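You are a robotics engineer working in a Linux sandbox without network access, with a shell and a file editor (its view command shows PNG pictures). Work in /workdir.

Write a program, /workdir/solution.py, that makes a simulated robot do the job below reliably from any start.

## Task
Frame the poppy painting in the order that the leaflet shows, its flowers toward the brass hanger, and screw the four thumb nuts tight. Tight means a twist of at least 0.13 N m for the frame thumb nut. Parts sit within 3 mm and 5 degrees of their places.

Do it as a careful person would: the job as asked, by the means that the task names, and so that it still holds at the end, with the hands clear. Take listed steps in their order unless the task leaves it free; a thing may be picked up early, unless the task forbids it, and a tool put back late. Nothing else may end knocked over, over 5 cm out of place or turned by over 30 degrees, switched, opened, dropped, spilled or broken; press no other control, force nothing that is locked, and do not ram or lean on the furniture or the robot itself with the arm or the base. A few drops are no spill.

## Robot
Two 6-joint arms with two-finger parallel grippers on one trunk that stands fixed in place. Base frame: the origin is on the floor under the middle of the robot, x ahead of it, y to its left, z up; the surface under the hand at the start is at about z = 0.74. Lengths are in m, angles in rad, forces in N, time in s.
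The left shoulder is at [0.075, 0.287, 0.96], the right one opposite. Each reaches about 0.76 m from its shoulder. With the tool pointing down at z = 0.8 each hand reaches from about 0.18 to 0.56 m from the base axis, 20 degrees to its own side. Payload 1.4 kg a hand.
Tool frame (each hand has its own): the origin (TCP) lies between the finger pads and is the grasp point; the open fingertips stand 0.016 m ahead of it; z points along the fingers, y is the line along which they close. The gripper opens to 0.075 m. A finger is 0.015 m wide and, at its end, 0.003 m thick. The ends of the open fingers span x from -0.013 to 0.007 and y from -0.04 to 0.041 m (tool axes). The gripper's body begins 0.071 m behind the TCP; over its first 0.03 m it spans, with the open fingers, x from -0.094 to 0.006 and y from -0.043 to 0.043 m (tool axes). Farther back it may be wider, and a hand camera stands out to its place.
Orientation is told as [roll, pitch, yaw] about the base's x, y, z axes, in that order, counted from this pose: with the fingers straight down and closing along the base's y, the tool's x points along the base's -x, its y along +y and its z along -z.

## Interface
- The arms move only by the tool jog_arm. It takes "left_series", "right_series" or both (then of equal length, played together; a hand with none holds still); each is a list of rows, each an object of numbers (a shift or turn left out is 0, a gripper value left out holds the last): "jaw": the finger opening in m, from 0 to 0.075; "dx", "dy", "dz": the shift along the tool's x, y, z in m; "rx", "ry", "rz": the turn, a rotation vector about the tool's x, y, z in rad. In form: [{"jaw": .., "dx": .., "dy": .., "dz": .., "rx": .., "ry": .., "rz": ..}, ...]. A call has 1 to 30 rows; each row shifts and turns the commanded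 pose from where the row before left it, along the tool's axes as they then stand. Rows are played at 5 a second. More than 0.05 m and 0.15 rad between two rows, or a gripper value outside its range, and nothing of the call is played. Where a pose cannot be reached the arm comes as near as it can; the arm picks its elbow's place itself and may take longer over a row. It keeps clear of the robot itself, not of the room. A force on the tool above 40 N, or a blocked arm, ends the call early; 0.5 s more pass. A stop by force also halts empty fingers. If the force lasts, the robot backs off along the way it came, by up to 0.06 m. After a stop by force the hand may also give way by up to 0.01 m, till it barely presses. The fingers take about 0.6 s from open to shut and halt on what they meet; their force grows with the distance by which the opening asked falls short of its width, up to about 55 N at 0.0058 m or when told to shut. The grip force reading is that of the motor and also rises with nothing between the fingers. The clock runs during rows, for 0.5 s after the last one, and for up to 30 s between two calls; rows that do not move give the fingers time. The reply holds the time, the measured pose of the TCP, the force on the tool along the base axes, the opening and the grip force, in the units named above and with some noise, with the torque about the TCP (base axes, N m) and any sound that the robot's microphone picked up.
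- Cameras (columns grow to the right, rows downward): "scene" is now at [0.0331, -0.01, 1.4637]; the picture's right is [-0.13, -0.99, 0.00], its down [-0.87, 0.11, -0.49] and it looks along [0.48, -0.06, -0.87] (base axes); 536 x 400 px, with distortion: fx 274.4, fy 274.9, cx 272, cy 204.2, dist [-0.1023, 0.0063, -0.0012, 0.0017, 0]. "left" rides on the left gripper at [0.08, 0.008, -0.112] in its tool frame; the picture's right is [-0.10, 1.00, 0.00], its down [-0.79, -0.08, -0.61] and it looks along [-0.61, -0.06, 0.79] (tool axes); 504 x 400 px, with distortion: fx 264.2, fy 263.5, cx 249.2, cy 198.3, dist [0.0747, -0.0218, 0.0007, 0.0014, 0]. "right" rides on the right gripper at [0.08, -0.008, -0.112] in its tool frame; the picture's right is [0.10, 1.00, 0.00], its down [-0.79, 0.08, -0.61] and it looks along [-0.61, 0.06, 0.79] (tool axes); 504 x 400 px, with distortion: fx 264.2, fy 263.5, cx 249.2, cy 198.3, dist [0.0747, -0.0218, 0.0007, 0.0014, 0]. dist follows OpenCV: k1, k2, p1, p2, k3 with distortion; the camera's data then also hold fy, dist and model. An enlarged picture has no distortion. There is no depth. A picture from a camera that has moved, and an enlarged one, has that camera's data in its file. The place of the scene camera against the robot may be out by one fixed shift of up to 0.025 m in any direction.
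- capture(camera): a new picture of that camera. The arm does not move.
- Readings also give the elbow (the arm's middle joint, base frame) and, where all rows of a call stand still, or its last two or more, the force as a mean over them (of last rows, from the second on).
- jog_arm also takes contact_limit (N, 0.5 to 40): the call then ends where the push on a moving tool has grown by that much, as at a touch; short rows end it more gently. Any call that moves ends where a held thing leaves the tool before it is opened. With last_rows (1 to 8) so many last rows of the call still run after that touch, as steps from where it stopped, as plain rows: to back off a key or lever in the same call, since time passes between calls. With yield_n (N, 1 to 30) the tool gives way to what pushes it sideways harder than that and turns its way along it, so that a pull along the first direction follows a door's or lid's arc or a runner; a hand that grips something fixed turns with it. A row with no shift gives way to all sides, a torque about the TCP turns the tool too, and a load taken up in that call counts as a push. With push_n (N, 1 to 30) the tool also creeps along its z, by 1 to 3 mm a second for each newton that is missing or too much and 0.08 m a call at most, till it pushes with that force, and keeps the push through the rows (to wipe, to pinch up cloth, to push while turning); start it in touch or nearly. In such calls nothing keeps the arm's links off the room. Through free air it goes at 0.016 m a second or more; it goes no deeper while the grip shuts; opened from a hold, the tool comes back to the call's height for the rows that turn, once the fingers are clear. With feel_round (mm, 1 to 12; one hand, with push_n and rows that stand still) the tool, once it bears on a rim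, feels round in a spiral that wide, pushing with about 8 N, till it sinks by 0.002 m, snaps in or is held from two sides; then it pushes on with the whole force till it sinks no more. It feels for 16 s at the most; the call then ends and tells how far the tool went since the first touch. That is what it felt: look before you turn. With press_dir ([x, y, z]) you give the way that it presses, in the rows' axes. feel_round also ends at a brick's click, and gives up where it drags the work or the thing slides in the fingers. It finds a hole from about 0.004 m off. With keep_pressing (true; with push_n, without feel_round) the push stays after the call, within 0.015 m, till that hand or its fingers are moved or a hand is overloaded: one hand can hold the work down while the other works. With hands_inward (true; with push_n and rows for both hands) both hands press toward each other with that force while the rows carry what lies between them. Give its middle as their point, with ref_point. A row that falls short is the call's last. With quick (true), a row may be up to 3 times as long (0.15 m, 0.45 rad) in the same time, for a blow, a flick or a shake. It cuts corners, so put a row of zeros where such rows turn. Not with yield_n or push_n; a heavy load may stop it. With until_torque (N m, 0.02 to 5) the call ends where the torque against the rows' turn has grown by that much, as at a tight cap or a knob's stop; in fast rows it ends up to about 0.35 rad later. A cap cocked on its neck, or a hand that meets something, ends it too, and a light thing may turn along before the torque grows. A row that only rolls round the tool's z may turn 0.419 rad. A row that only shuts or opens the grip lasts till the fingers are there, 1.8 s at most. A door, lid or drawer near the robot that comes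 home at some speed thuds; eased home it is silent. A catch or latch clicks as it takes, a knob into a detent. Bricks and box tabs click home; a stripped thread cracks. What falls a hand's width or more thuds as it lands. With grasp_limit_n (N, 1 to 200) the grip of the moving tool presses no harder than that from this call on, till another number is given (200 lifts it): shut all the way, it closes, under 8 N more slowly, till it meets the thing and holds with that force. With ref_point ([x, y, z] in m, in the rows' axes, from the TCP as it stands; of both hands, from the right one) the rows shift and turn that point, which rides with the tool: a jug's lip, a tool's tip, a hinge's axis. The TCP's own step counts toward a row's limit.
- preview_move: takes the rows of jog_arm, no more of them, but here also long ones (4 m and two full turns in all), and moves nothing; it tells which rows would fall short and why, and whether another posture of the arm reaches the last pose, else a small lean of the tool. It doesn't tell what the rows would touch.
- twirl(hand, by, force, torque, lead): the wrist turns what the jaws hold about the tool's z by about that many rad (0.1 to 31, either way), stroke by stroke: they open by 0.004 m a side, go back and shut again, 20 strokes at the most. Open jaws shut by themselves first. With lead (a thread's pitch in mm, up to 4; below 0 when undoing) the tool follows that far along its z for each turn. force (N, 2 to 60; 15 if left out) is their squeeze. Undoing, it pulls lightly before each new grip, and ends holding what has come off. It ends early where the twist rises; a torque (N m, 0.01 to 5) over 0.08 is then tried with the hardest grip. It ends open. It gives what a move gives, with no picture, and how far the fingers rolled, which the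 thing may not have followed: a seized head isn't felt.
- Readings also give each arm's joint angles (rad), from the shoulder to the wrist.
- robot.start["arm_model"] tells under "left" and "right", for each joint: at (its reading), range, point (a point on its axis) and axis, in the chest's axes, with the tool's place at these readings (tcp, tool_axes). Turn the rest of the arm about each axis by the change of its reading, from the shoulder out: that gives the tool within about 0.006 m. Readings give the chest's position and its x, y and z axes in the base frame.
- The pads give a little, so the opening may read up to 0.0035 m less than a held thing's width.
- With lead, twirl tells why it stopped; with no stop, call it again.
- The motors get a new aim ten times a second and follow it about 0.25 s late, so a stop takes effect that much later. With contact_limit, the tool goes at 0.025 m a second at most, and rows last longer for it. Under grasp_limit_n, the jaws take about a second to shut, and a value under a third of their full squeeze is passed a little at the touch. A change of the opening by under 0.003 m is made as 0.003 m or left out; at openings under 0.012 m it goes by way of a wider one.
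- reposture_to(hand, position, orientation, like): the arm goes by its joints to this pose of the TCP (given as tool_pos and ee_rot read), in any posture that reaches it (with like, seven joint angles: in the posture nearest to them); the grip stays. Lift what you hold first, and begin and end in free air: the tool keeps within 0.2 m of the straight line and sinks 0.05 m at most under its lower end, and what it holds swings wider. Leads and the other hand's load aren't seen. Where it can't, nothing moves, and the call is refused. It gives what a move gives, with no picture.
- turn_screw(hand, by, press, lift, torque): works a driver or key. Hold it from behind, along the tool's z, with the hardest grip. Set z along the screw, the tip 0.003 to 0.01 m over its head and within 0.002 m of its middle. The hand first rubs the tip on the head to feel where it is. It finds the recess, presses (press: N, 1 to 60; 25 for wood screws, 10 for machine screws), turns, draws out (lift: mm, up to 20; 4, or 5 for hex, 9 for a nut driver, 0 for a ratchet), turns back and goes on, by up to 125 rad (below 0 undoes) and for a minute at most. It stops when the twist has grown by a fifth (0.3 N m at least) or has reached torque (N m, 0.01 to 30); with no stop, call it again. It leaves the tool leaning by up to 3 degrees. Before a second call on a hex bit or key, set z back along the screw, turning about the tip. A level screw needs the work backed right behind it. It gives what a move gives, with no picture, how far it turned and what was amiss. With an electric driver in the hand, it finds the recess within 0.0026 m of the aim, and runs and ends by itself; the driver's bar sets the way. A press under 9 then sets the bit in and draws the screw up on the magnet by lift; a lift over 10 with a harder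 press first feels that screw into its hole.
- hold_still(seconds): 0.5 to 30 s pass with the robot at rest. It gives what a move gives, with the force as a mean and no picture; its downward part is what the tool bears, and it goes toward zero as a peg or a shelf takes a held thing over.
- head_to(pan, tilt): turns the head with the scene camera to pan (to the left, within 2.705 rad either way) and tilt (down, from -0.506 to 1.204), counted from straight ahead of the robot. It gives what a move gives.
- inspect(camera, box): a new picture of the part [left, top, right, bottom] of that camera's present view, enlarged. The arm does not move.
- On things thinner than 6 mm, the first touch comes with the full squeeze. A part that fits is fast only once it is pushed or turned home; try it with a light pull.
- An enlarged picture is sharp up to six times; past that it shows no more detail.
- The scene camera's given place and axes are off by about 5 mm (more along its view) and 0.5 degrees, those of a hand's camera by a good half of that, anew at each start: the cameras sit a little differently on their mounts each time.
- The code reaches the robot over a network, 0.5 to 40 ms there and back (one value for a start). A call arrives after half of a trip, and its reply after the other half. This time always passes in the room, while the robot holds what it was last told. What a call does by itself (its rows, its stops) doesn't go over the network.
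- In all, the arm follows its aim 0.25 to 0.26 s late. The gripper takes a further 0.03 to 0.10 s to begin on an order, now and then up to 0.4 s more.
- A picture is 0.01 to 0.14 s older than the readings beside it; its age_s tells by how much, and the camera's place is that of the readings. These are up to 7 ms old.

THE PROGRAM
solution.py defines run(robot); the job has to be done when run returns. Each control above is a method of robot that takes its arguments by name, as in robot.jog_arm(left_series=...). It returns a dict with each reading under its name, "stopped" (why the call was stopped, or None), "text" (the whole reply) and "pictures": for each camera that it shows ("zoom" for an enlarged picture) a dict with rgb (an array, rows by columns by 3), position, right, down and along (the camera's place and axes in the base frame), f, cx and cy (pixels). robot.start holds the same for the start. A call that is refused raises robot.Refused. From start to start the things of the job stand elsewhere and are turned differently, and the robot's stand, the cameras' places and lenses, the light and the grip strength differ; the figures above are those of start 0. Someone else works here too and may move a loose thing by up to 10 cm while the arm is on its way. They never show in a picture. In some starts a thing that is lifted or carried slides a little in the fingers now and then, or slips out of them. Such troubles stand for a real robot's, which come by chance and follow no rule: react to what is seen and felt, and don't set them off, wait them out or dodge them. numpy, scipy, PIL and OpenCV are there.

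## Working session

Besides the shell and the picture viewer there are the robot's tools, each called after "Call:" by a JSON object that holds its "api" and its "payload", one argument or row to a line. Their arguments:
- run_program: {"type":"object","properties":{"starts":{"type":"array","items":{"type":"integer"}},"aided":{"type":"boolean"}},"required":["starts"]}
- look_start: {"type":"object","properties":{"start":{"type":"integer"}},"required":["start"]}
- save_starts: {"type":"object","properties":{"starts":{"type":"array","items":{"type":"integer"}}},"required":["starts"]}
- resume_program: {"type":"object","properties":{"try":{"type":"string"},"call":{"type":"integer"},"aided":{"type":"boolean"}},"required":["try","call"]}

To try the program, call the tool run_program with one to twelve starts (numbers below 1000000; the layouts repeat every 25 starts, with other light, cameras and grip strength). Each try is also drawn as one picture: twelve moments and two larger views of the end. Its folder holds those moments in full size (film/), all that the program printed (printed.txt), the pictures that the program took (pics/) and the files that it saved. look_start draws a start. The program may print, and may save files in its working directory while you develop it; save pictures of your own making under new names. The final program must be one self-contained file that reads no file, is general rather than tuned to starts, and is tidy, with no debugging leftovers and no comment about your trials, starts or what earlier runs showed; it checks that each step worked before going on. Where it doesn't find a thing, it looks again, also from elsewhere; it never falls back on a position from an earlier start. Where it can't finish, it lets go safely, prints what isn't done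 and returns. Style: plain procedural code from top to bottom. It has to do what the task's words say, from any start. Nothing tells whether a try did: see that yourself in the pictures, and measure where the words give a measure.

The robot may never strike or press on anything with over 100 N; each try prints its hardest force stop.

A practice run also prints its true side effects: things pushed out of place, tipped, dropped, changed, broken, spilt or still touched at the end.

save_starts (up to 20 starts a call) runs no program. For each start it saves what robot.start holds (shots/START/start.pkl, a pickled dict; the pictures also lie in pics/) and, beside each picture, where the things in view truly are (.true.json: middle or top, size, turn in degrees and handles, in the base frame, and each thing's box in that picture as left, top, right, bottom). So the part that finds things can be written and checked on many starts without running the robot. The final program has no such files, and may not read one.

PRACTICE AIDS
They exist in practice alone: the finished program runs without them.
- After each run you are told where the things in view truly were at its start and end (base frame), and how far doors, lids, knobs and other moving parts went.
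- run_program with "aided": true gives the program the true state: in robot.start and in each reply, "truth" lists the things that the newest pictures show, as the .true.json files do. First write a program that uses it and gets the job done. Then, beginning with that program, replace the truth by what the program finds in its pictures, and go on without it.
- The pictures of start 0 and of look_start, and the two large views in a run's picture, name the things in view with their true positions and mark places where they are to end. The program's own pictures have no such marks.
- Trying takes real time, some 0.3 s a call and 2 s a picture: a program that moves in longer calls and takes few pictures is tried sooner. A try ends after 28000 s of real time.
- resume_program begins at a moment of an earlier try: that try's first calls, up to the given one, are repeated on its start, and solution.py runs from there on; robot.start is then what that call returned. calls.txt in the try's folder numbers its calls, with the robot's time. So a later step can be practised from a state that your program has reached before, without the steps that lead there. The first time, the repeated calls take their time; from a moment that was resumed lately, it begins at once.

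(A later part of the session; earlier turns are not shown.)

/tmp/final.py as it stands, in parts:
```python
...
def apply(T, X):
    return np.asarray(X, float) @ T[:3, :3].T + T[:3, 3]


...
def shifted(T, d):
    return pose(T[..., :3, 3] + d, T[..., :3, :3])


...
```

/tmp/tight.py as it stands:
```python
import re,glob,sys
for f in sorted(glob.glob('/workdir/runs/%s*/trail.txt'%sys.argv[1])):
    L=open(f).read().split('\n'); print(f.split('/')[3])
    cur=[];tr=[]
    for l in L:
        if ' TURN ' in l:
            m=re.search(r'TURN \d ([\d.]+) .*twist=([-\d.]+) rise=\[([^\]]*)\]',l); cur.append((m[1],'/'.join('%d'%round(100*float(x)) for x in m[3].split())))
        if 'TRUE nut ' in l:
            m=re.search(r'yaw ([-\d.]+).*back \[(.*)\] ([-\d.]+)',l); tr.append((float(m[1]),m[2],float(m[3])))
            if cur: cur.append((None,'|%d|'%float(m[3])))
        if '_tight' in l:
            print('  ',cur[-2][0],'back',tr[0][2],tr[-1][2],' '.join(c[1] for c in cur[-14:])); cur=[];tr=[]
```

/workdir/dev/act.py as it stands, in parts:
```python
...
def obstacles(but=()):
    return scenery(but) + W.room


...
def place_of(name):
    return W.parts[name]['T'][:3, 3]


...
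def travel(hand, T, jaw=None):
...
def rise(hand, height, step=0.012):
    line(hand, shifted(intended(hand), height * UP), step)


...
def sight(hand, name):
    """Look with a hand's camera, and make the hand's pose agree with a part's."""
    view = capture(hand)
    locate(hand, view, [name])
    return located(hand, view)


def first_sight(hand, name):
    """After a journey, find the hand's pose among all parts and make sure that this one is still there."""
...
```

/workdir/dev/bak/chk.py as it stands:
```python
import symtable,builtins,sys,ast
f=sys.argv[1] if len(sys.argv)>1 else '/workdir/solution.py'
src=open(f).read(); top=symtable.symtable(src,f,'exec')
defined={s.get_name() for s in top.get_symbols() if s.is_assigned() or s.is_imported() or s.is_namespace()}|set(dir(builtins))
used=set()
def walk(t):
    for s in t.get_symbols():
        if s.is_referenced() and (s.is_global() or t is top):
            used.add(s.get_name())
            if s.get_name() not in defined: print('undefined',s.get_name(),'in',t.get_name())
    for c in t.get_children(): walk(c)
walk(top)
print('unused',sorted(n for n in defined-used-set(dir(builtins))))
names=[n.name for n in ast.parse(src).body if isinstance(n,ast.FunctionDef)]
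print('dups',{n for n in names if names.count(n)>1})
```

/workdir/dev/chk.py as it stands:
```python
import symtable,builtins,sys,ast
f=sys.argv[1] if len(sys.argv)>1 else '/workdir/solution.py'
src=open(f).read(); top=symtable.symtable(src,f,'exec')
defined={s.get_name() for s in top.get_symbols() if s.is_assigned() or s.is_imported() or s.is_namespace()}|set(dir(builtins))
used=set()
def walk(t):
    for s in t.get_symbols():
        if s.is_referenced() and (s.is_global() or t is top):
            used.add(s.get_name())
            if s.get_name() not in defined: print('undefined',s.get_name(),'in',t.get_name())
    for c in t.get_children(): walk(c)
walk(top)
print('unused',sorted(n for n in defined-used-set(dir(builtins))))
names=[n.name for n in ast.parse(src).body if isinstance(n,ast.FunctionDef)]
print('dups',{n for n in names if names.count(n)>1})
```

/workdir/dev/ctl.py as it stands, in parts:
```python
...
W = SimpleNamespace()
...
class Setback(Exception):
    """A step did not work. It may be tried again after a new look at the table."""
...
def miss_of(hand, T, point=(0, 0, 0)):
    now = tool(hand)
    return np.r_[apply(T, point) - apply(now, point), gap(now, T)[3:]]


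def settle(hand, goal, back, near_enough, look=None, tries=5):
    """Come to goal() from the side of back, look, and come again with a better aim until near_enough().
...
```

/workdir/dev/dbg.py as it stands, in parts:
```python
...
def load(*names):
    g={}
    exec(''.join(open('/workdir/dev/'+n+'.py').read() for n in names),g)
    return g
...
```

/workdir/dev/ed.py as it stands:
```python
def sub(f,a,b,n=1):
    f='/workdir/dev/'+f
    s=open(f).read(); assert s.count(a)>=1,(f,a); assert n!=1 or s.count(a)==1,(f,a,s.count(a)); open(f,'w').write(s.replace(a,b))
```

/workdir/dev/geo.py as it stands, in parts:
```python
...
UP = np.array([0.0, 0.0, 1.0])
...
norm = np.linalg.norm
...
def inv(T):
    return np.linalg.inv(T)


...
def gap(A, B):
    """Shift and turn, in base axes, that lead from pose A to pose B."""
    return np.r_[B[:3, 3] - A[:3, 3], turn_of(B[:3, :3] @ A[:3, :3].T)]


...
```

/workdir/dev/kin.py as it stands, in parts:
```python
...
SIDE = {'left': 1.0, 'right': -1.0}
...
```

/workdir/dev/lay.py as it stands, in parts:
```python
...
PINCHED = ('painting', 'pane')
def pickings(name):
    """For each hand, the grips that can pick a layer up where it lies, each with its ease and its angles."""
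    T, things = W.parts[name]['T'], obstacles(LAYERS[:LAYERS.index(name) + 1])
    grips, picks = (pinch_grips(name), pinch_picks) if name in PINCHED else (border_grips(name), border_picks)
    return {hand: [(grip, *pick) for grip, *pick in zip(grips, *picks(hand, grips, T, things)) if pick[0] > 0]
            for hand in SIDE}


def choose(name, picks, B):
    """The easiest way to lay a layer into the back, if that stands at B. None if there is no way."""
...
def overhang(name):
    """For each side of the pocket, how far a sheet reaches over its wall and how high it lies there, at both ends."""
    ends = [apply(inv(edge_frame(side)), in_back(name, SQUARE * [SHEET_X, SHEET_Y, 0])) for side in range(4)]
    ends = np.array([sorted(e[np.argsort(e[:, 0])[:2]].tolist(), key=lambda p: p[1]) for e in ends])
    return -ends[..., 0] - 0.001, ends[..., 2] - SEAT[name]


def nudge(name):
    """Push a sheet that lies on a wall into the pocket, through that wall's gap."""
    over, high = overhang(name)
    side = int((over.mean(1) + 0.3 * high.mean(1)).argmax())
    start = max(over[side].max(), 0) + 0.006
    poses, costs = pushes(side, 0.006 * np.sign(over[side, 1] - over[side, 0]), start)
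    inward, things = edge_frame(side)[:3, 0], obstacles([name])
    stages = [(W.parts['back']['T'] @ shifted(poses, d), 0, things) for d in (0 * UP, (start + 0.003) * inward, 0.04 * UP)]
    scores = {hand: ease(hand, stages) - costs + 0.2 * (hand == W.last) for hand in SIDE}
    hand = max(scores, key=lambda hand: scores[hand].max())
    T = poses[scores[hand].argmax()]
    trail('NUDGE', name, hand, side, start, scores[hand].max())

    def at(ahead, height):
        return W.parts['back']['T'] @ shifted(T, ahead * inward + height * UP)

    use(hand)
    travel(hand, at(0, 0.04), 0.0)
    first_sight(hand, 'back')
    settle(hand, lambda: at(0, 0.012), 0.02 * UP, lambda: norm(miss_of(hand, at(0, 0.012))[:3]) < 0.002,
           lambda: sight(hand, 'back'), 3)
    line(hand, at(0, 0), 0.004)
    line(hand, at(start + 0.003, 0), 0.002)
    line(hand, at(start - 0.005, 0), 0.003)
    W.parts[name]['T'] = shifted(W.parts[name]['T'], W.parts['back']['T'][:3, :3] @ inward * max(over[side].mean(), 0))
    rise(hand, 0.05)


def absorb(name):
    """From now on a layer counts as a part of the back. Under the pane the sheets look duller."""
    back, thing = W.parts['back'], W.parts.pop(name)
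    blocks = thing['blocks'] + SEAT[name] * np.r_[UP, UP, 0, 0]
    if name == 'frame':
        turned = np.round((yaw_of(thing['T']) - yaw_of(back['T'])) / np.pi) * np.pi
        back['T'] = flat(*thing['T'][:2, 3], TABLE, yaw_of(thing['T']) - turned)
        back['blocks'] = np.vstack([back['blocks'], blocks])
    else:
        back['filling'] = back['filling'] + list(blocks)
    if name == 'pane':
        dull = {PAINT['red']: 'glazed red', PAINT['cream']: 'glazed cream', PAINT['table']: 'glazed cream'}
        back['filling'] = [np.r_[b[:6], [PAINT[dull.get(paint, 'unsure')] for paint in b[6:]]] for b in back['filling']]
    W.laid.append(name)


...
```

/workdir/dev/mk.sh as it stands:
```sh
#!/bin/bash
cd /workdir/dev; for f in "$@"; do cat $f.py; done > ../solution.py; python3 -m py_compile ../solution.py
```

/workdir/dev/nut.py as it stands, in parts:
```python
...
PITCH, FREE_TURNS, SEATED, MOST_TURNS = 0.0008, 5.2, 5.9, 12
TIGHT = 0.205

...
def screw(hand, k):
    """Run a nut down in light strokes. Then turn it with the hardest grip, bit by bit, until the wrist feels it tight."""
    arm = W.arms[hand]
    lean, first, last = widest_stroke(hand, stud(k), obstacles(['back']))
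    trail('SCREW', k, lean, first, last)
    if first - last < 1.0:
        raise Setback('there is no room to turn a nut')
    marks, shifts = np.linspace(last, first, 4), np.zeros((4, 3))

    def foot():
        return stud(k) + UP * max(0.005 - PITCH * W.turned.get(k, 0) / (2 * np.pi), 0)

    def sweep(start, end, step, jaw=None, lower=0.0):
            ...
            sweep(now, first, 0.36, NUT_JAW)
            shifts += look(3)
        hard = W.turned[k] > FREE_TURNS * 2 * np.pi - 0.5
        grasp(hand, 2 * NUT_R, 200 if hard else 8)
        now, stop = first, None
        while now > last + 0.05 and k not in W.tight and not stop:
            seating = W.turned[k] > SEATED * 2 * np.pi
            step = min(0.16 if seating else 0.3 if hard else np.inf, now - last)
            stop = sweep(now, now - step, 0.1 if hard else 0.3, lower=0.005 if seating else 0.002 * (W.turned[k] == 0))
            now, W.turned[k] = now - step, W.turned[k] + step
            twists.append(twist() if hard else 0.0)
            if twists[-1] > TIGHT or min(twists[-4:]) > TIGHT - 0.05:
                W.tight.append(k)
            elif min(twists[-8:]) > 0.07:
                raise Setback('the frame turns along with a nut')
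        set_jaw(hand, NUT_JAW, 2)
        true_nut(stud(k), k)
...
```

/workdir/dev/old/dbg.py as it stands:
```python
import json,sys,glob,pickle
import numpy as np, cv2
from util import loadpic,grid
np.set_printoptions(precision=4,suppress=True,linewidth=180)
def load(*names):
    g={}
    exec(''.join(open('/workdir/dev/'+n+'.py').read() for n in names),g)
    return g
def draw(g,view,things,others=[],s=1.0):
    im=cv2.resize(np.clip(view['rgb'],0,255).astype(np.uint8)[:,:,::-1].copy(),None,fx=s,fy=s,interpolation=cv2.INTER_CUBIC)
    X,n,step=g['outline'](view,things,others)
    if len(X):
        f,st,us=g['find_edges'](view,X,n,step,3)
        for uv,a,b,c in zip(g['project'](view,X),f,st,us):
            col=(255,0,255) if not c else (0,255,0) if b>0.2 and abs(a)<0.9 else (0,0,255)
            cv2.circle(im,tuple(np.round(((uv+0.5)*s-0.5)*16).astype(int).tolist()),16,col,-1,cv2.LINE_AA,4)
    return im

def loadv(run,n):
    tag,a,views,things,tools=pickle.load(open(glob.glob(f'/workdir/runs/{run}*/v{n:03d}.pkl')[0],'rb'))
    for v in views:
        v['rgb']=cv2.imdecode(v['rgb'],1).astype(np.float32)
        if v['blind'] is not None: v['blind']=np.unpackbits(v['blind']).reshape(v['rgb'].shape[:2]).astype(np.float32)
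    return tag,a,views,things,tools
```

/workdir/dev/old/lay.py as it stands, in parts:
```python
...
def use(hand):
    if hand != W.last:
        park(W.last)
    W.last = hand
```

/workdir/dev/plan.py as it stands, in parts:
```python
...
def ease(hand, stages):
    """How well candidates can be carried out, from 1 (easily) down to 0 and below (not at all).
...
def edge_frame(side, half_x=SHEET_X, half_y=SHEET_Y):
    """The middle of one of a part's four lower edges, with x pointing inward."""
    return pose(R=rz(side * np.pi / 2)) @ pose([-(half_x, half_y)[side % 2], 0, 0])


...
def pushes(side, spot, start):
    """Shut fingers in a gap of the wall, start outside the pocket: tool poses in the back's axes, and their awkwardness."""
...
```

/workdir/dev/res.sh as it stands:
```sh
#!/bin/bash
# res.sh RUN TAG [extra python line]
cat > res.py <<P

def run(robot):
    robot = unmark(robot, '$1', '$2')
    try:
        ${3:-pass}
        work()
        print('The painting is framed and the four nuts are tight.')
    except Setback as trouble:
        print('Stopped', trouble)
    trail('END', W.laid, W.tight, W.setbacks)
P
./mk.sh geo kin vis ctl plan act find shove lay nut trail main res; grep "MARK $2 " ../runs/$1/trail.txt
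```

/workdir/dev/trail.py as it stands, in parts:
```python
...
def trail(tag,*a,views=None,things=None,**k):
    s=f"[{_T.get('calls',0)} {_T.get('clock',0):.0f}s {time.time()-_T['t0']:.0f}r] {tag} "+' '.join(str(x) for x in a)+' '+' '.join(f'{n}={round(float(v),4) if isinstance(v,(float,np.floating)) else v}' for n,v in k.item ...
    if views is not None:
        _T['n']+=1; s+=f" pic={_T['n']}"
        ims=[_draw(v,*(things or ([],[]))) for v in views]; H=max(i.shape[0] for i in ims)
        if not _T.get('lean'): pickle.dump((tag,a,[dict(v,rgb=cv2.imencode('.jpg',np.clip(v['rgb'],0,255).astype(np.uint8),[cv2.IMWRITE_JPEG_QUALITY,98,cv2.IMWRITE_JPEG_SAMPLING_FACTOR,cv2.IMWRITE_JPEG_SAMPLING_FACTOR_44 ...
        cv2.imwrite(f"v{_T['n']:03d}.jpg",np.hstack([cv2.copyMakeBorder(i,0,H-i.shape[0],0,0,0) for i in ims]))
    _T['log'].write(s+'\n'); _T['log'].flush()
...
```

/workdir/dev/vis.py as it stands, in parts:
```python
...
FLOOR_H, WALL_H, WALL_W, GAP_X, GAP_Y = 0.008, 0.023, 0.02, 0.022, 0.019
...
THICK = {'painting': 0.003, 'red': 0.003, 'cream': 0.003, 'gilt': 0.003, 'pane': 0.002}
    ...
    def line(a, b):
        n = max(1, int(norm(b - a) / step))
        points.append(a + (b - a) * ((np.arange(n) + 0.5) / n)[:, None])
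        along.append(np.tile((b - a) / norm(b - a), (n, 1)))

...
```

Call:
{"api": "resume_program", "payload": {
  "try": "045_start128",
  "call": 298,
  "aided": true
}}

```text
start 128: the program ran to its end; ended at 1566 s after 726 calls; force stops 0; side effects: none; picture: runs/046_start128/film.png
truly, at the start (base frame, m): frame back middle [0.51, 0.076, 0.763], turned -136.0 degrees; poppy painting middle [0.512, -0.161, 0.755], turned -116.0 degrees; red window mount middle [0.309, 0.201, 0.755], turned -90.0 degrees; cream window mount middle [0.331, -0.193, 0.755], turned -93.0 degrees; gilt slip middle [0.302, 0.002, 0.755], turned -85.0 degrees; acrylic pane middle [0.319, 0.406, 0.755], turned -67.0 degrees; walnut frame middle [0.609, 0.347, 0.746], turned -25.0 degrees; frame thumb nut middle [0.485, -0.305, 0.746], turned 6.0 degrees; frame thumb nut middle [0.548, -0.342, 0.746], turned 31.0 degrees; frame thumb nut middle [0.624, -0.174, 0.746], turned 174.0 degrees; frame thumb nut middle [0.334, -0.312, 0.746], turned -162.0 degrees; sheet rest middle [0.331, -0.193, 0.747], turned -93.0 degrees; sheet rest middle [0.512, -0.161, 0.747], turned -116.0 degrees; sheet rest middle [0.309, 0.201, 0.747], turned -90.0 degrees; sheet rest middle [0.302, 0.002, 0.747], turned -85.0 degrees; red tube middle [0.313, -0.439, 0.748], turned -5.0 degrees
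truly, at the end (base frame, m): frame back middle [0.475, 0.008, 0.763], turned -71.0 degrees; poppy painting middle [0.464, 0.004, 0.749], turned -71.0 degrees; red window mount middle [0.465, 0.004, 0.752], turned 109.0 degrees; cream window mount middle [0.464, 0.004, 0.755], turned -71.0 degrees; gilt slip middle [0.464, 0.004, 0.758], turned 109.0 degrees; acrylic pane middle [0.464, 0.004, 0.761], turned -71.0 degrees; walnut frame middle [0.464, 0.005, 0.769], turned -71.0 degrees; frame thumb nut middle [0.375, 0.064, 0.782], turned -90.0 degrees; frame thumb nut middle [0.499, 0.105, 0.782], turned -92.0 degrees; frame thumb nut middle [0.43, -0.097, 0.782], turned 154.0 degrees; frame thumb nut middle [0.553, -0.056, 0.782], turned -82.0 degrees; red tube middle [0.313, -0.439, 0.748], turned -5.0 degrees; white box right front ear middle [0.278, -0.552, 0.741], turned to -0.0 degrees (shut 90.0, open 0.0); sheet rest middle [0.322, 0.401, 0.747], turned -66.0 degrees; sheet rest middle [0.309, 0.201, 0.747], turned -90.0 degrees; white box inner wall middle [0.383, -0.5, 0.741], turned to -0.0 degrees (shut 90.0, open 0.0)
truly, parts that move: white box right front ear turns from 90 (shut) to 0 (open) degrees: -0 at the start, -0 to -0 on the way, -0 at the end; white box inner wall turns from 90 (shut) to 0 (open) degrees: -0 at the start, -0 to -0 on the way, -0 at the end; white box wall top turns from 90 (shut) to 0 (open) degrees: -0 at the start, -0 to -0 on the way, -0 at the end; white box left front ear turns from 90 (shut) to 0 (open) degrees: -0 at the start, -0 to -0 on the way, -0 at the end
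Setback: the nut 1 slipped out of the fingers
The painting is framed and the four nuts are tight.
```

```bash
cd /workdir/dev; python3 /tmp/tight.py 046_start128 | cut -c1-420; grep "TURN\|TRUE nut\|SETBACK\|SLIDE" ../runs/046_start128/trail.txt | cut -c1-200 | sed -n 1,60p
```

```text
046_start128
   6.13 back -134.0 -137.0 -2 4 -3 -5 0 3 1 -6 5 6 15 |-136| 28/23/23 |-137|
   6.11 back 60.0 62.0 1 -6 2 -1 0 0 1 -1 2 2 6 11 30/16/17 |62|
   6.13 back -70.0 -68.0 2 0 4 1 -3 8 -2 5 7 13 23/16/20 |-68| 27/25/24 |-68|
   6.16 back -68.0 -71.0 2 4 1 -5 3 -4 1 -3 9 15/10/10 |-70| 22/20/17 32/32/31 |-71|
[321 555s 484r] SETBACK the nut 1 slipped out of the fingers 
[359 600s 544r] TRUE nut [0.48, -0.025, 0.787] yaw -122.0 tilt 0 [0.78, 0.793] back [492.  81.] -134.0 
[378 623s 579r] TRUE nut [0.48, -0.025, 0.786] yaw 37.0 tilt 0 [0.78, 0.793] back [492.  81.] -134.0 
[384 634s 599r] TRUE nut [0.478, -0.026, 0.786] yaw 173.0 tilt 0 [0.779, 0.792] back [492.  80.] -135.0 
[390 644s 617r] TRUE nut [0.478, -0.026, 0.785] yaw -53.0 tilt 0 [0.779, 0.792] back [492.  80.] -135.0 
[396 655s 637r] TRUE nut [0.477, -0.026, 0.785] yaw 83.0 tilt 0 [0.778, 0.791] back [492.  79.] -135.0 
[402 666s 656r] TRUE nut [0.477, -0.027, 0.784] yaw -140.0 tilt 0 [0.778, 0.791] back [492.  78.] -135.0 
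[408 676s 674r] TRUE nut [0.477, -0.027, 0.784] yaw -1.0 tilt 0 [0.777, 0.79] back [492.  78.] -135.0 
[414 687s 694r] TRUE nut [0.476, -0.027, 0.783] yaw 138.0 tilt 0 [0.777, 0.79] back [492.  79.] -136.0 
[420 698s 713r] TRUE nut [0.476, -0.028, 0.783] yaw -82.0 tilt 0 [0.776, 0.789] back [492.  79.] -136.0 
[426 709s 733r] TRUE nut [0.475, -0.028, 0.782] yaw 59.0 tilt 0 [0.776, 0.789] back [492.  78.] -136.0 
[430 715s 742r] TURN 0 5.55 2.199972690918232 twist=0.07 rise=[-0.01] jaw=0.0207 F=[8.3, 6.0, -0.4]
[431 716s 746r] TURN 0 5.60 1.8999726909182322 twist=0.1 rise=[0.02] jaw=0.0207 F=[3.4, 1.2, -0.6]
[432 718s 750r] TURN 0 5.64 1.5999726909182321 twist=0.11 rise=[0.03] jaw=0.0207 F=[-0.2, 0.6, -0.7]
[433 719s 753r] TURN 0 5.69 1.299972690918232 twist=0.11 rise=[0.02] jaw=0.0207 F=[5.1, 3.7, -0.9]
[434 720s 757r] TURN 0 5.74 0.999972690918232 twist=0.1 rise=[0.] jaw=0.0207 F=[0.5, 0.1, -1.7]
[435 722s 761r] TURN 0 5.79 0.699972690918232 twist=0.08 rise=[-0.02] jaw=0.0205 F=[1.7, -0.3, -0.2]
[436 723s 764r] TURN 0 5.83 0.399972690918232 twist=0.14 rise=[0.04] jaw=0.0205 F=[5.5, 2.2, -2.6]
[437 724s 769r] TURN 0 5.88 0.09997269091823202 twist=0.07 rise=[-0.03] jaw=0.0205 F=[3.8, 1.8, 1.6]
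[438 725s 772r] TURN 0 5.93 -0.20002730908176797 twist=0.05 rise=[-0.05] jaw=0.0205 F=[-4.8, -5.4, 0.8]
[439 726s 776r] TURN 0 5.96 -0.36002730908176794 twist=0.09 rise=[0.] jaw=0.0205 F=[-6.5, -4.1, 1.2]
[440 727s 779r] TURN 0 5.98 -0.520027309081768 twist=0.12 rise=[0.03] jaw=0.0205 F=[-6.5, -5.0, 2.2]
[441 728s 782r] TURN 0 6.01 -0.680027309081768 twist=0.11 rise=[0.01] jaw=0.0205 F=[-6.2, -4.2, 2.2]
[442 729s 785r] TURN 0 6.03 -0.840027309081768 twist=0.04 rise=[-0.06] jaw=0.02 F=[-4.2, -4.1, 1.6]
[443 730s 788r] TURN 0 6.06 -1.000027309081768 twist=0.14 rise=[0.05] jaw=0.0194 F=[-6.3, -5.9, 2.3]
[444 731s 791r] TURN 0 6.08 -1.1600273090817679 twist=0.16 rise=[0.06] jaw=0.0194 F=[-0.4, -1.7, 1.8]
[445 732s 794r] TURN 0 6.11 -1.3200273090817678 twist=0.25 rise=[0.15] jaw=0.0194 F=[-4.1, -3.5, 1.1]
[447 733s 796r] TRUE nut [0.474, -0.028, 0.782] yaw -140.0 tilt 0 [0.775, 0.788] back [491.  78.] -136.0 
[453 740s 809r] TURN 0 6.13 2.339972690918232 twist=0.33 rise=[0.28 0.23 0.23] jaw=0.02 F=[5.5, 3.1, 1.0]
[455 741s 810r] TRUE nut [0.473, -0.029, 0.782] yaw -148.0 tilt 0 [0.775, 0.788] back [491.  77.] -137.0 
[469 752s 829r] SLIDE left 23 23 [532.01   4.26] 57.918483182112254 
[525 848s 986r] TRUE nut [0.436, -0.026, 0.787] yaw 57.0 tilt 0 [0.78, 0.793] back [534.  16.] 60.0 
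[544 870s 1019r] TRUE nut [0.436, -0.026, 0.786] yaw -159.0 tilt 0 [0.78, 0.793] back [534.  15.] 61.0 
[550 882s 1046r] TRUE nut [0.436, -0.027, 0.786] yaw -5.0 tilt 0 [0.779, 0.792] back [534.  15.] 61.0 
[556 893s 1068r] TRUE nut [0.436, -0.028, 0.785] yaw 130.0 tilt 0 [0.779, 0.792] back [533.  15.] 61.0 
[562 903s 1087r] TRUE nut [0.435, -0.029, 0.785] yaw -95.0 tilt 0 [0.778, 0.791] back [532.  14.] 61.0 
[568 914s 1106r] TRUE nut [0.435, -0.03, 0.784] yaw 43.0 tilt 0 [0.778, 0.791] back [532.  14.] 61.0 
[574 924s 1124r] TRUE nut [0.435, -0.03, 0.784] yaw -179.0 tilt 0 [0.777, 0.79] back [533.  14.] 62.0 
[580 936s 1148r] TRUE nut [0.435, -0.03, 0.783] yaw -39.0 tilt 0 [0.777, 0.79] back [533.  13.] 62.0 
[586 946s 1169r] TRUE nut [0.435, -0.031, 0.783] yaw 101.0 tilt 0 [0.776, 0.789] back [533.  13.] 62.0 
[592 956s 1192r] TRUE nut [0.434, -0.031, 0.782] yaw -117.0 tilt 0 [0.776, 0.789] back [532.  13.] 62.0 
[596 962s 1204r] TURN 1 5.55 2.2498540103707416 twist=0.03 rise=[-0.05] jaw=0.0205 F=[4.1, 2.9, -2.1]
[597 964s 1209r] TURN 1 5.60 1.9498540103707416 twist=0.1 rise=[0.05] jaw=0.0205 F=[0.7, -0.1, -0.6]
[598 965s 1213r] TURN 1 5.64 1.6498540103707415 twist=0.05 rise=[-0.03] jaw=0.0205 F=[5.9, 3.5, -1.1]
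[599 966s 1218r] TURN 1 5.69 1.3498540103707415 twist=0.08 rise=[0.01] jaw=0.0205 F=[4.0, 1.1, -0.4]
[600 968s 1223r] TURN 1 5.74 1.0498540103707414 twist=0.02 rise=[-0.06] jaw=0.0202 F=[-2.5, -1.8, 0.5]
[601 969s 1228r] TURN 1 5.79 0.7498540103707414 twist=0.09 rise=[0.02] jaw=0.0202 F=[8.0, 3.6, -0.5]
[602 970s 1231r] TURN 1 5.83 0.4498540103707414 twist=0.07 rise=[-0.01] jaw=0.0194 F=[6.3, 2.0, -1.6]
[603 972s 1235r] TURN 1 5.88 0.14985401037074142 twist=0.08 rise=[0.] jaw=0.0194 F=[-3.5, -4.0, 0.4]
[604 973s 1239r] TURN 1 5.93 -0.15014598962925857 twist=0.08 rise=[0.] jaw=0.0194 F=[-1.3, -2.5, 1.6]
[605 974s 1243r] TURN 1 5.96 -0.31014598962925854 twist=0.09 rise=[0.01] jaw=0.0194 F=[-3.2, -4.4, 1.7]
[606 975s 1246r] TURN 1 5.98 -0.4701459896292586 twist=0.07 rise=[-0.01] jaw=0.0194 F=[-4.1, -5.4, 2.2]
[607 976s 1249r] TURN 1 6.01 -0.6301459896292586 twist=0.1 rise=[0.02] jaw=0.0194 F=[-3.4, -3.9, 2.3]
[608 976s 1253r] TURN 1 6.03 -0.7901459896292586 twist=0.1 rise=[0.02] jaw=0.0194 F=[-3.8, -5.1, 1.6]
[609 977s 1256r] TURN 1 6.06 -0.9501459896292587 twist=0.14 rise=[0.06] jaw=0.0194 F=[-4.9, -6.8, 1.2]
[610 978s 1260r] TURN 1 6.08 -1.1101459896292587 twist=0.19 rise=[0.11] jaw=0.0194 F=[-4.2, -4.9, 2.7]
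[613 981s 1268r] TURN 1 6.11 -1.2701459896292586 twist=0.25 rise=[0.3  0.16 0.17] jaw=0.0194 F=[-3.6, -3.5, 3.0]
[615 982s 1272r] TRUE nut [0.434, -0.032, 0.782] yaw 42.0 tilt 0 [0.775, 0.788] back [532.  13.] 62.0 
[627 989s 1288r] SLIDE left 19 19 [471.57  14.75] -73.20252966468472 
[756 1183s 1564r] TRUE nut [0.381, 0.073, 0.787] yaw -63.0 tilt 0 [0.78, 0.793] back [471.  15.] -70.0 
```

```bash
cd /workdir/dev; sed -n 1,75p ../runs/046_start128/trail.txt | cut -c1-190 | grep -v "locate\|refit\|spot "
```

```text
[298 0s 446r] travel right [ 190. -470. 1000.] lift=0.0 room=0.002 margin=0.3299
[308 531s 457r] nut at [ 548. -340.  740.] [0.79 0.02 0.  ] [0. 0. 1.] [0.96 0.79 0.74] score=0.9606 pic=7
[309 531s 458r] nut at [ 626. -172.  740.] [ 0.26 -1.27  0.  ] [0. 0. 1.] [0.96 0.79 0.74] score=0.9601 pic=8
[310 531s 460r] nut at [400.27  80.47 783.2 ] [-0.27 -0.94  0.  ] [0. 0. 1.] [0.88 0.78 0.49] score=0.8829 pic=9
[311 531s 461r] nut at [ 334. -308.  740.] [ 0.55 -0.55 -0.  ] [0. 0. 1.] [0.93 0.81 0.59] score=0.9286 pic=10
[311 531s 461r] SURVEY []  pic=11
[311 531s 461r] NUT nut 1 [400.    79.53 783.2 ] [0. 0. 1.] 0.9678913671859004 0.26 0.26 
[311 531s 461r] travel right [397.23  76.44 868.78] lift=0.0 room=0.002 margin=0.2863
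[313 544s 466r] nut seen [ 2.24  1.99 -5.33] clarity=0.825 score=0.9368 pic=12
[315 546s 468r] nut seen [0.31 0.33 0.57] clarity=0.9361 score=1.0514 pic=13
[317 547s 469r] nut seen [-0.29  0.22 -0.12] clarity=0.9444 score=1.0443 pic=14
[318 548s 470r] straddle [ 1.67  1.8   3.99  4.76 -7.09  1.79] 
[319 551s 475r] jaw 0.0209 0.022 21.5 
[320 552s 481r] MARK nut0_held call 320 
[320 552s 481r] travel right [421.32  55.65 825.42] lift=0.0 room=0.002 margin=0.3658
[321 555s 484r] stopped right why=stopped in row 5 (right hand): the held thing left the tool; the commanded pose is now the measured one
[321 555s 484r] SETBACK the nut 1 slipped out of the fingers 
[321 555s 484r] MARK setback1 call 321 
[324 558s 486r] travel right [ 190. -470. 1000.] lift=0.0 room=0.002 margin=0.3299
[334 565s 496r] nut at [ 548. -340.  740.] [0.79 0.02 0.  ] [0. 0. 1.] [0.96 0.79 0.74] score=0.961 pic=21
[335 565s 498r] nut at [ 626. -172.  740.] [ 0.26 -1.27  0.  ] [0. 0. 1.] [0.96 0.79 0.74] score=0.9611 pic=22
[336 565s 499r] nut at [410.48  58.7  775.  ] [ 2.75  0.23 13.  ] [ 0.  0. -1.] [0.77 0.9  0.6 ] score=0.883 pic=23
[337 565s 500r] nut at [ 334. -308.  740.] [ 0.55 -0.55 -0.  ] [0. 0. 1.] [0.93 0.81 0.59] score=0.9274 pic=24
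[337 565s 500r] SURVEY []  pic=25
[337 565s 500r] NUT nut 0 [ 334.55 -308.55  740.  ] [0. 0. 1.] 1.0 0.26 0.26 
[337 565s 500r] travel right [ 330.4  -308.42  825.58] lift=0.015 room=0.002 margin=0.7108
[339 575s 504r] nut seen [ 2.19 -0.25 -2.07] clarity=1.0 score=0.9405 pic=26
[341 578s 505r] nut seen [ 0.49 -0.29  0.94] clarity=0.9944 score=1.0383 pic=27
[343 578s 506r] nut seen [-0.03 -0.09 -0.  ] clarity=0.9806 score=1.0266 pic=28
[344 579s 507r] straddle [-0.58 -0.21  0.66  1.55 -0.46  1.31] 
[345 582s 509r] jaw 0.0198 0.022 23.0 
[346 584s 511r] MARK nut0_held call 346 
[346 584s 511r] travel right [461.08  -1.3  829.84] lift=0.0 room=0.002 margin=0.3913
[349 588s 518r] nut seen [ 3.79  3.22 -4.24] clarity=0.9222 score=0.9282 pic=32
[349 588s 518r] nut in hand [0.22 0.32 0.  ] 
[353 593s 528r] down 0.0011405785462770268 
[354 594s 532r] down 0.09777118484999292 
[354 594s 532r] touch -1.3091037853539198 4.0871318313358 
[357 598s 538r] pin [0.3 0.6 0. ] score=0.8613 pic=33
[357 598s 538r] over stud [ 0.02  0.19 -0.04  3.59  0.33  1.57] 
[358 600s 544r] ON STUD 0.0004 -5.094513420428139 [ 0.2  -0.05 -5.94] 
[359 600s 544r] TRUE nut [0.48, -0.025, 0.787] yaw -122.0 tilt 0 [0.78, 0.793] back [492.  81.] -134.0 
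[361 603s 548r] MARK nut0_on call 361 
[361 603s 548r] SCREW 0 0.26 2.499972690918232 -1.339751663469293 
[361 603s 548r] travel right [479.2  -22.32 865.58] lift=0.0 room=0.002 margin=0.2753
[363 606s 550r] nut seen [ 0.18 -0.11 -0.64] clarity=0.9389 score=1.0172 pic=34
[365 608s 551r] nut seen [ 0.17 -0.03 -0.71] clarity=0.8889 score=1.0361 pic=35
[367 609s 552r] nut seen [-0.27 -0.04  0.24] clarity=0.925 score=1.0499 pic=36
```

```bash
cd /workdir/dev; cat > e62.py <<'E'
from ed import sub
s=open('lay.py').read()
a=s.index('def nudge(name):'); b=s.index('def absorb(name):')
s=s[:a]+'''def push(anchor, poses, costs, inward, length, things):
    """Push with shut fingers, from the handiest of some tool poses in a part's axes."""
    stages = [(W.parts[anchor]['T'] @ shifted(poses, d), 0, things) for d in (0 * UP, length * inward, 0.04 * UP)]
    scores = {hand: ease(hand, stages) - costs + 0.2 * (hand == W.last) for hand in SIDE}
    hand = max(scores, key=lambda hand: scores[hand].max())
    T = poses[scores[hand].argmax()]
    trail('PUSH', anchor, hand, inward, length, scores[hand].max())
    if scores[hand].max() < -0.5:
        raise Setback('no hand can reach to push a sheet')

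    def at(ahead, height):
        return W.parts[anchor]['T'] @ shifted(T, ahead * inward + height * UP)

    use(hand)
    travel(hand, at(0, 0.04), 0.0)
    first_sight(hand, anchor)
    settle(hand, lambda: at(0, 0.012), 0.02 * UP, lambda: norm(miss_of(hand, at(0, 0.012))[:3]) < 0.002,
           lambda: sight(hand, anchor), 3)
    line(hand, at(0, 0), 0.004)
    line(hand, at(length, 0), 0.002)
    line(hand, at(length - 0.008, 0), 0.003)
    rise(hand, 0.05)


def nudge(name):
    """Push a sheet that lies on a wall into the pocket, through that wall's gap."""
    over, high = overhang(name)
    side = int((over.mean(1) + 0.3 * high.mean(1)).argmax())
    start, inward = max(over[side].max(), 0) + 0.006, edge_frame(side)[:3, 0]
    poses, costs = pushes(side, 0.006 * np.sign(over[side, 1] - over[side, 0]), start)
    push('back', poses, costs, inward, start + 0.003, obstacles([name]))
    W.parts[name]['T'] = shifted(W.parts[name]['T'], W.parts['back']['T'][:3, :3] @ inward * max(over[side].mean(), 0))


def recentre(name):
    """Push a sheet that has slid along its rest back to the middle."""
    off = apply(inv(W.parts[name]['T']), place_of(name + ' rest'))
    side = max(range(4), key=lambda side: edge_frame(side)[:3, 0] @ off)
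    inward, (poses, costs) = edge_frame(side)[:3, 0], pushes(side, 0.0, 0.008)
    push(name, shifted(poses, -(WALL_H + 0.001) * UP), costs, inward, 0.008 + inward @ off, obstacles([name]))


'''+s[b:]
open('lay.py','w').write(s)
sub('lay.py',"""            nudge(name)
        raise Setback(f'no hand""","""            nudge(name)
        elif name in THICK and 0.006 < norm((place_of(name) - place_of(name + ' rest'))[:2]) < 0.06:
            recentre(name)
        raise Setback(f'no hand""")
sub('nut.py',"lower=0.005 if seating","lower=0.007 if seating")
sub('nut.py',"TIGHT = 0.205","TIGHT = 0.22")
sub('nut.py',"until the wrist feels it tight.\"\"\"","until the wrist feels it tight.\n\n    At the end the hand also presses down a little, so that the frame does not turn along.\n    \"\"\"")
E
python3 e62.py; grep -h NUDGE ../runs/04*/trail.txt ../runs/038*/trail.txt | awk '{print $NF}' | sort -n | head -5; ./res.sh 045_start121 setback0 "survey()"; python3 chk.py
```

```text
0.2833738234941452
0.5954203969356554
0.7954203969356555
0.7954203969356555
0.94
[159 305s 432r] MARK setback0 call 159 
unused ['run']
dups {'run', 'view_of'}
```

Call:
{"api": "resume_program", "payload": {
  "try": "045_start121",
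  "call": 159,
  "aided": true
}}

```text
start 121: the program ran to its end; ended at 1415 s after 765 calls; force stops 0; side effects: none; picture: runs/047_start121/film.png
truly, at the start (base frame, m): frame back middle [0.426, 0.019, 0.763], turned -89.0 degrees; poppy painting middle [0.405, -0.189, 0.755], turned -103.0 degrees; red window mount middle [0.249, 0.116, 0.755], turned -92.0 degrees; cream window mount middle [0.244, -0.275, 0.755], turned -85.0 degrees; gilt slip middle [0.241, -0.073, 0.755], turned -81.0 degrees; acrylic pane middle [0.271, 0.288, 0.755], turned -95.0 degrees; walnut frame middle [0.472, 0.314, 0.746], turned 21.0 degrees; frame thumb nut middle [0.438, -0.337, 0.746], turned -154.0 degrees; frame thumb nut middle [0.57, -0.051, 0.746], turned -82.0 degrees; frame thumb nut middle [0.653, -0.285, 0.746], turned -125.0 degrees; frame thumb nut middle [0.334, -0.422, 0.746], turned 151.0 degrees; sheet rest middle [0.249, 0.116, 0.747], turned -92.0 degrees; sheet rest middle [0.241, -0.073, 0.747], turned -81.0 degrees; sheet rest middle [0.405, -0.189, 0.747], turned -103.0 degrees; sheet rest middle [0.271, 0.288, 0.747], turned -95.0 degrees; sheet rest middle [0.244, -0.275, 0.747], turned -85.0 degrees
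truly, at the end (base frame, m): frame back middle [0.431, -0.022, 0.763], turned -27.0 degrees; poppy painting middle [0.425, -0.033, 0.749], turned -27.0 degrees; red window mount middle [0.425, -0.033, 0.752], turned -27.0 degrees; cream window mount middle [0.425, -0.033, 0.755], turned 153.0 degrees; gilt slip middle [0.425, -0.033, 0.758], turned -27.0 degrees; acrylic pane middle [0.425, -0.032, 0.761], turned -27.0 degrees; walnut frame middle [0.425, -0.033, 0.769], turned -27.0 degrees; frame thumb nut middle [0.53, -0.014, 0.782], turned -97.0 degrees; frame thumb nut middle [0.471, -0.13, 0.782], turned -47.0 degrees; frame thumb nut middle [0.379, 0.064, 0.782], turned -102.0 degrees; frame thumb nut middle [0.32, -0.052, 0.782], turned -111.0 degrees; sheet rest middle [0.271, 0.288, 0.747], turned -96.0 degrees; red tube middle [0.263, -0.489, 0.748], turned -5.0 degrees; white box right front ear middle [0.228, -0.602, 0.741], turned to -0.0 degrees (shut 90.0, open 0.0); white box inner wall middle [0.333, -0.55, 0.741], turned to -0.0 degrees (shut 90.0, open 0.0); white box wall top middle [0.333, -0.576, 0.741], turned to -0.0 degrees (shut 90.0, open 0.0)
truly, parts that move: white box inner wall turns from 90 (shut) to 0 (open) degrees: -0 at the start, -0 to -0 on the way, -0 at the end; white box wall top turns from 90 (shut) to 0 (open) degrees: -0 at the start, -0 to -0 on the way, -0 at the end; white box front wall turns from 90 (shut) to 0 (open) degrees: -0 at the start, -0 to -0 on the way, -0 at the end; white box right front ear turns from 90 (shut) to 0 (open) degrees: -0 at the start, -0 to -0 on the way, -0 at the end; white box left front ear turns from 90 (shut) to 0 (open) degrees: -0 at the start, -0 to -0 on the way, -0 at the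 end
Setback: no hand can bring the pane to the back
The painting is framed and the four nuts are tight.
```

```bash
cd /workdir/dev; grep "PUSH\|WAY\|fallen\|TRUE pane\|SETBACK\|scooped\|nipped\|closed" ../runs/047_start121/trail.txt | cut -c1-200; python3 /tmp/tight.py 047 | cut -c1-300; cat > t53.py <<'E'
from dbg import *
import pickle
g=load('geo','kin','vis','ctl','plan','act','find','shove','lay','nut')
g['trail']=lambda *a,**k:None
globals().update(g)
seen=set()
for d in sorted(glob.glob('/workdir/runs/0*/mark_placed.pkl'))[::-1]:
    run=d.split('/')[3]; lay=int(run.split('start')[1])%25
    if lay in seen or run<'038': continue
    seen.add(lay)
    out=[]
    for tag in ('ready','placed'):
        vars(W).update(pickle.load(open(d.replace('placed',tag),'rb'))[0])
        for name in PINCHED:
            w=choose(name,pickings(name),W.parts['back']['T'])
            out.append('%s %.2f dip %.0f cost %.2f'%(w.hand[0],w.score,np.degrees(w.pick[0]),w.grip.cost) if w else '-')
    print(lay,run,' | '.join(out),flush=True)
E
python3 t53.py
```

```text
[171 315s 286r] fallen at [288.28 323.37 754.  ] 80.84210444969561 3.078324659199975e-06 
[172 315s 286r] TRUE pane [0.277, 0.315, 0.755] yaw -99.0 tilt 0 [0.754, 0.756] in back [-323.4 -116.3   15. ] back (array([421.,   3.]), -85.0) 
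[176 315s 294r] PUSH pane left [-1.  0.  0.] 0.035686161048186 0.5010167439859992 
[184 357s 307r] SETBACK no hand can bring the pane to the back 
[197 366s 342r] fallen at [283.81 298.63 754.  ] 78.24880246139273 3.306651113363206e-06 
[198 366s 343r] TRUE pane [0.272, 0.291, 0.755] yaw -102.0 tilt 0 [0.754, 0.756] in back [-299.9 -123.4   15. ] back (array([421.,   3.]), -85.0) 
[202 366s 349r] WAY pane right -0.010247179334443857 0 [44.   27.   27.   44.    0.74] 0.18000000000000002 
[209 402s 359r] scooped [ 0.07  1.56  0.75  0.62 -6.37 -2.81] 
[211 406s 362r] nipped 0.0152 0.013588265297684888 
[214 411s 368r] closed 0.0016 
[228 433s 409r] TRUE pane [0.419, 0.014, 0.796] yaw -85.0 tilt 27 [0.76, 0.832] in back [-8.1 -0.3 56. ] back (array([420.,   6.]), -85.0) 
[239 450s 439r] TRUE pane [0.42, 0.006, 0.761] yaw -85.0 tilt 0 [0.76, 0.762] in back [-0. -0. 21.] back (array([420.,   6.]), -85.0) 
[239 450s 440r] WAY frame left 0.9923598775598299 1 [] 0.007640122440170118 
047_start121
   6.23 back -85.0 -87.0 2 -1 |-87| 1 2 0 -1 6 4 4 14 17/16/23 30/27/23 |-87|
   6.20 back -87.0 -85.0 -3 5 0 |-84| 4 5 -1 1 7 7 11 30/20/16 28/27/24 |-85|
   6.23 back -85.0 -86.0 0 -4 |-85| 1 2 2 4 -4 3 17 7 22/20/20 49/30/32 |-86|
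   6.25 back -28.0 -27.0 2 |-27| 0 0 -1 -4 1 1 4 -2 8 22/17/19 28/26/28 |-27|
3 045_start128 r 0.95 dip 38 cost 0.00 | l 0.77 dip 33 cost 0.16 | r 0.95 dip 38 cost 0.00 | l 0.77 dip 33 cost 0.16
2 045_start127 - | r 1.01 dip 33 cost 0.00 | r 0.95 dip 28 cost 0.08 | r 1.03 dip 33 cost 0.00
1 045_start126 r 1.00 dip 28 cost 0.00 | r 0.41 dip 38 cost 0.18 | r 1.00 dip 28 cost 0.00 | r 0.41 dip 38 cost 0.18
0 045_start125 l 0.77 dip 38 cost 0.18 | r 0.96 dip 38 cost 0.00 | l 0.77 dip 38 cost 0.18 | r 0.96 dip 38 cost 0.00
24 045_start124 r 0.90 dip 38 cost 0.00 | r 0.86 dip 38 cost 0.10 | r 0.90 dip 38 cost 0.00 | r 0.86 dip 38 cost 0.10
23 045_start123 - | r -0.03 dip 33 cost 0.18 | r -0.08 dip 38 cost 0.44 | r 0.40 dip 33 cost 0.36
22 045_start122 r 0.95 dip 28 cost 0.08 | r 0.90 dip 33 cost 0.08 | r 0.95 dip 28 cost 0.08 | r 0.90 dip 33 cost 0.08
21 045_start121 r 0.93 dip 38 cost 0.00 | r 0.63 dip 38 cost 0.18 | r 0.93 dip 38 cost 0.00 | r 0.63 dip 38 cost 0.18
20 045_start120 r 0.90 dip 38 cost 0.08 | l 0.72 dip 38 cost 0.08 | r 0.90 dip 38 cost 0.08 | l 0.72 dip 38 cost 0.08
19 045_start119 - | r 0.46 dip 38 cost 0.26 | r 0.50 dip 44 cost 0.16 | l 0.88 dip 38 cost 0.08
16 045_start116 r 0.68 dip 38 cost 0.24 | r 0.18 dip 33 cost 0.08 | r 0.89 dip 33 cost 0.08 | r 1.03 dip 28 cost 0.00
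7 045_start107 - | r 0.98 dip 28 cost 0.08 | r 0.92 dip 28 cost 0.08 | l 0.93 dip 28 cost 0.08
18 040_start118 r 0.97 dip 33 cost 0.00 | r -0.05 dip 38 cost 0.18 | r 0.94 dip 33 cost 0.00 | r 0.63 dip 38 cost 0.24
17 040_start117 l 0.97 dip 33 cost 0.00 | r 0.10 dip 38 cost 0.18 | r 1.02 dip 28 cost 0.00 | r 0.92 dip 38 cost 0.00
15 040_start115 r -0.14 dip 33 cost 0.18 | l 0.87 dip 38 cost 0.08 | l 0.92 dip 33 cost 0.08 | r 0.88 dip 38 cost 0.08
14 040_start114 r 0.91 dip 28 cost 0.08 | r 0.99 dip 33 cost 0.00 | r 0.91 dip 28 cost 0.08 | r 0.99 dip 33 cost 0.00
13 040_start113 r 0.87 dip 28 cost 0.16 | r 1.00 dip 33 cost 0.00 | r 0.87 dip 28 cost 0.16 | r 1.00 dip 33 cost 0.00
12 040_start112 r 1.03 dip 28 cost 0.00 | r 0.91 dip 28 cost 0.08 | r 1.03 dip 28 cost 0.00 | r 0.91 dip 28 cost 0.08
6 040_start106 r 0.76 dip 33 cost 0.24 | r 0.94 dip 33 cost 0.08 | r 0.76 dip 33 cost 0.24 | r 0.94 dip 33 cost 0.08
5 040_start105 r 0.88 dip 38 cost 0.08 | r 0.99 dip 38 cost 0.00 | r 0.88 dip 38 cost 0.08 | r 0.99 dip 38 cost 0.00
4 040_start104 l 0.92 dip 28 cost 0.08 | r 0.91 dip 38 cost 0.08 | l 0.92 dip 28 cost 0.08 | r 0.91 dip 38 cost 0.08
11 038_start111 - | l 0.45 dip 44 cost 0.24 | r 0.92 dip 38 cost 0.00 | r 0.91 dip 38 cost 0.08
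10 038_start110 - | r 0.79 dip 28 cost 0.00 | r 0.76 dip 38 cost 0.16 | r 0.97 dip 33 cost 0.00
9 038_start109 r 1.00 dip 33 cost 0.00 | l -0.01 dip 38 cost 0.42 | r 0.96 dip 33 cost 0.00 | r 0.53 dip 33 cost 0.32
8 038_start108 r 0.98 dip 33 cost 0.00 | r 1.04 dip 28 cost 0.00 | r 0.98 dip 33 cost 0.00 | r 1.04 dip 28 cost 0.00
```

```bash
cd /workdir/dev && ./mk.sh geo kin vis ctl plan act find shove lay nut trail main && python3 chk.py; df -h /workdir | tail -1; du -sh ../runs; cat > /tmp/sum.py <<'E'
import re,glob,sys
for f in sorted(glob.glob('/workdir/runs/%s*/trail.txt'%sys.argv[1])):
    L=open(f).read().split('\n'); print(f.split('/')[3], [l for l in L if ' END ' in l][-1:])
    for l in L:
        if re.search('SETBACK|PUSH|SOUND|FETCH|stopped|NOT SEEN|SOUGHT',l): print('    ',l[:170])
E
```

```text
unused ['run', 'unmark']
dups {'view_of'}
/dev/vda        252G   18G   64G  22% /
17G	../runs
```

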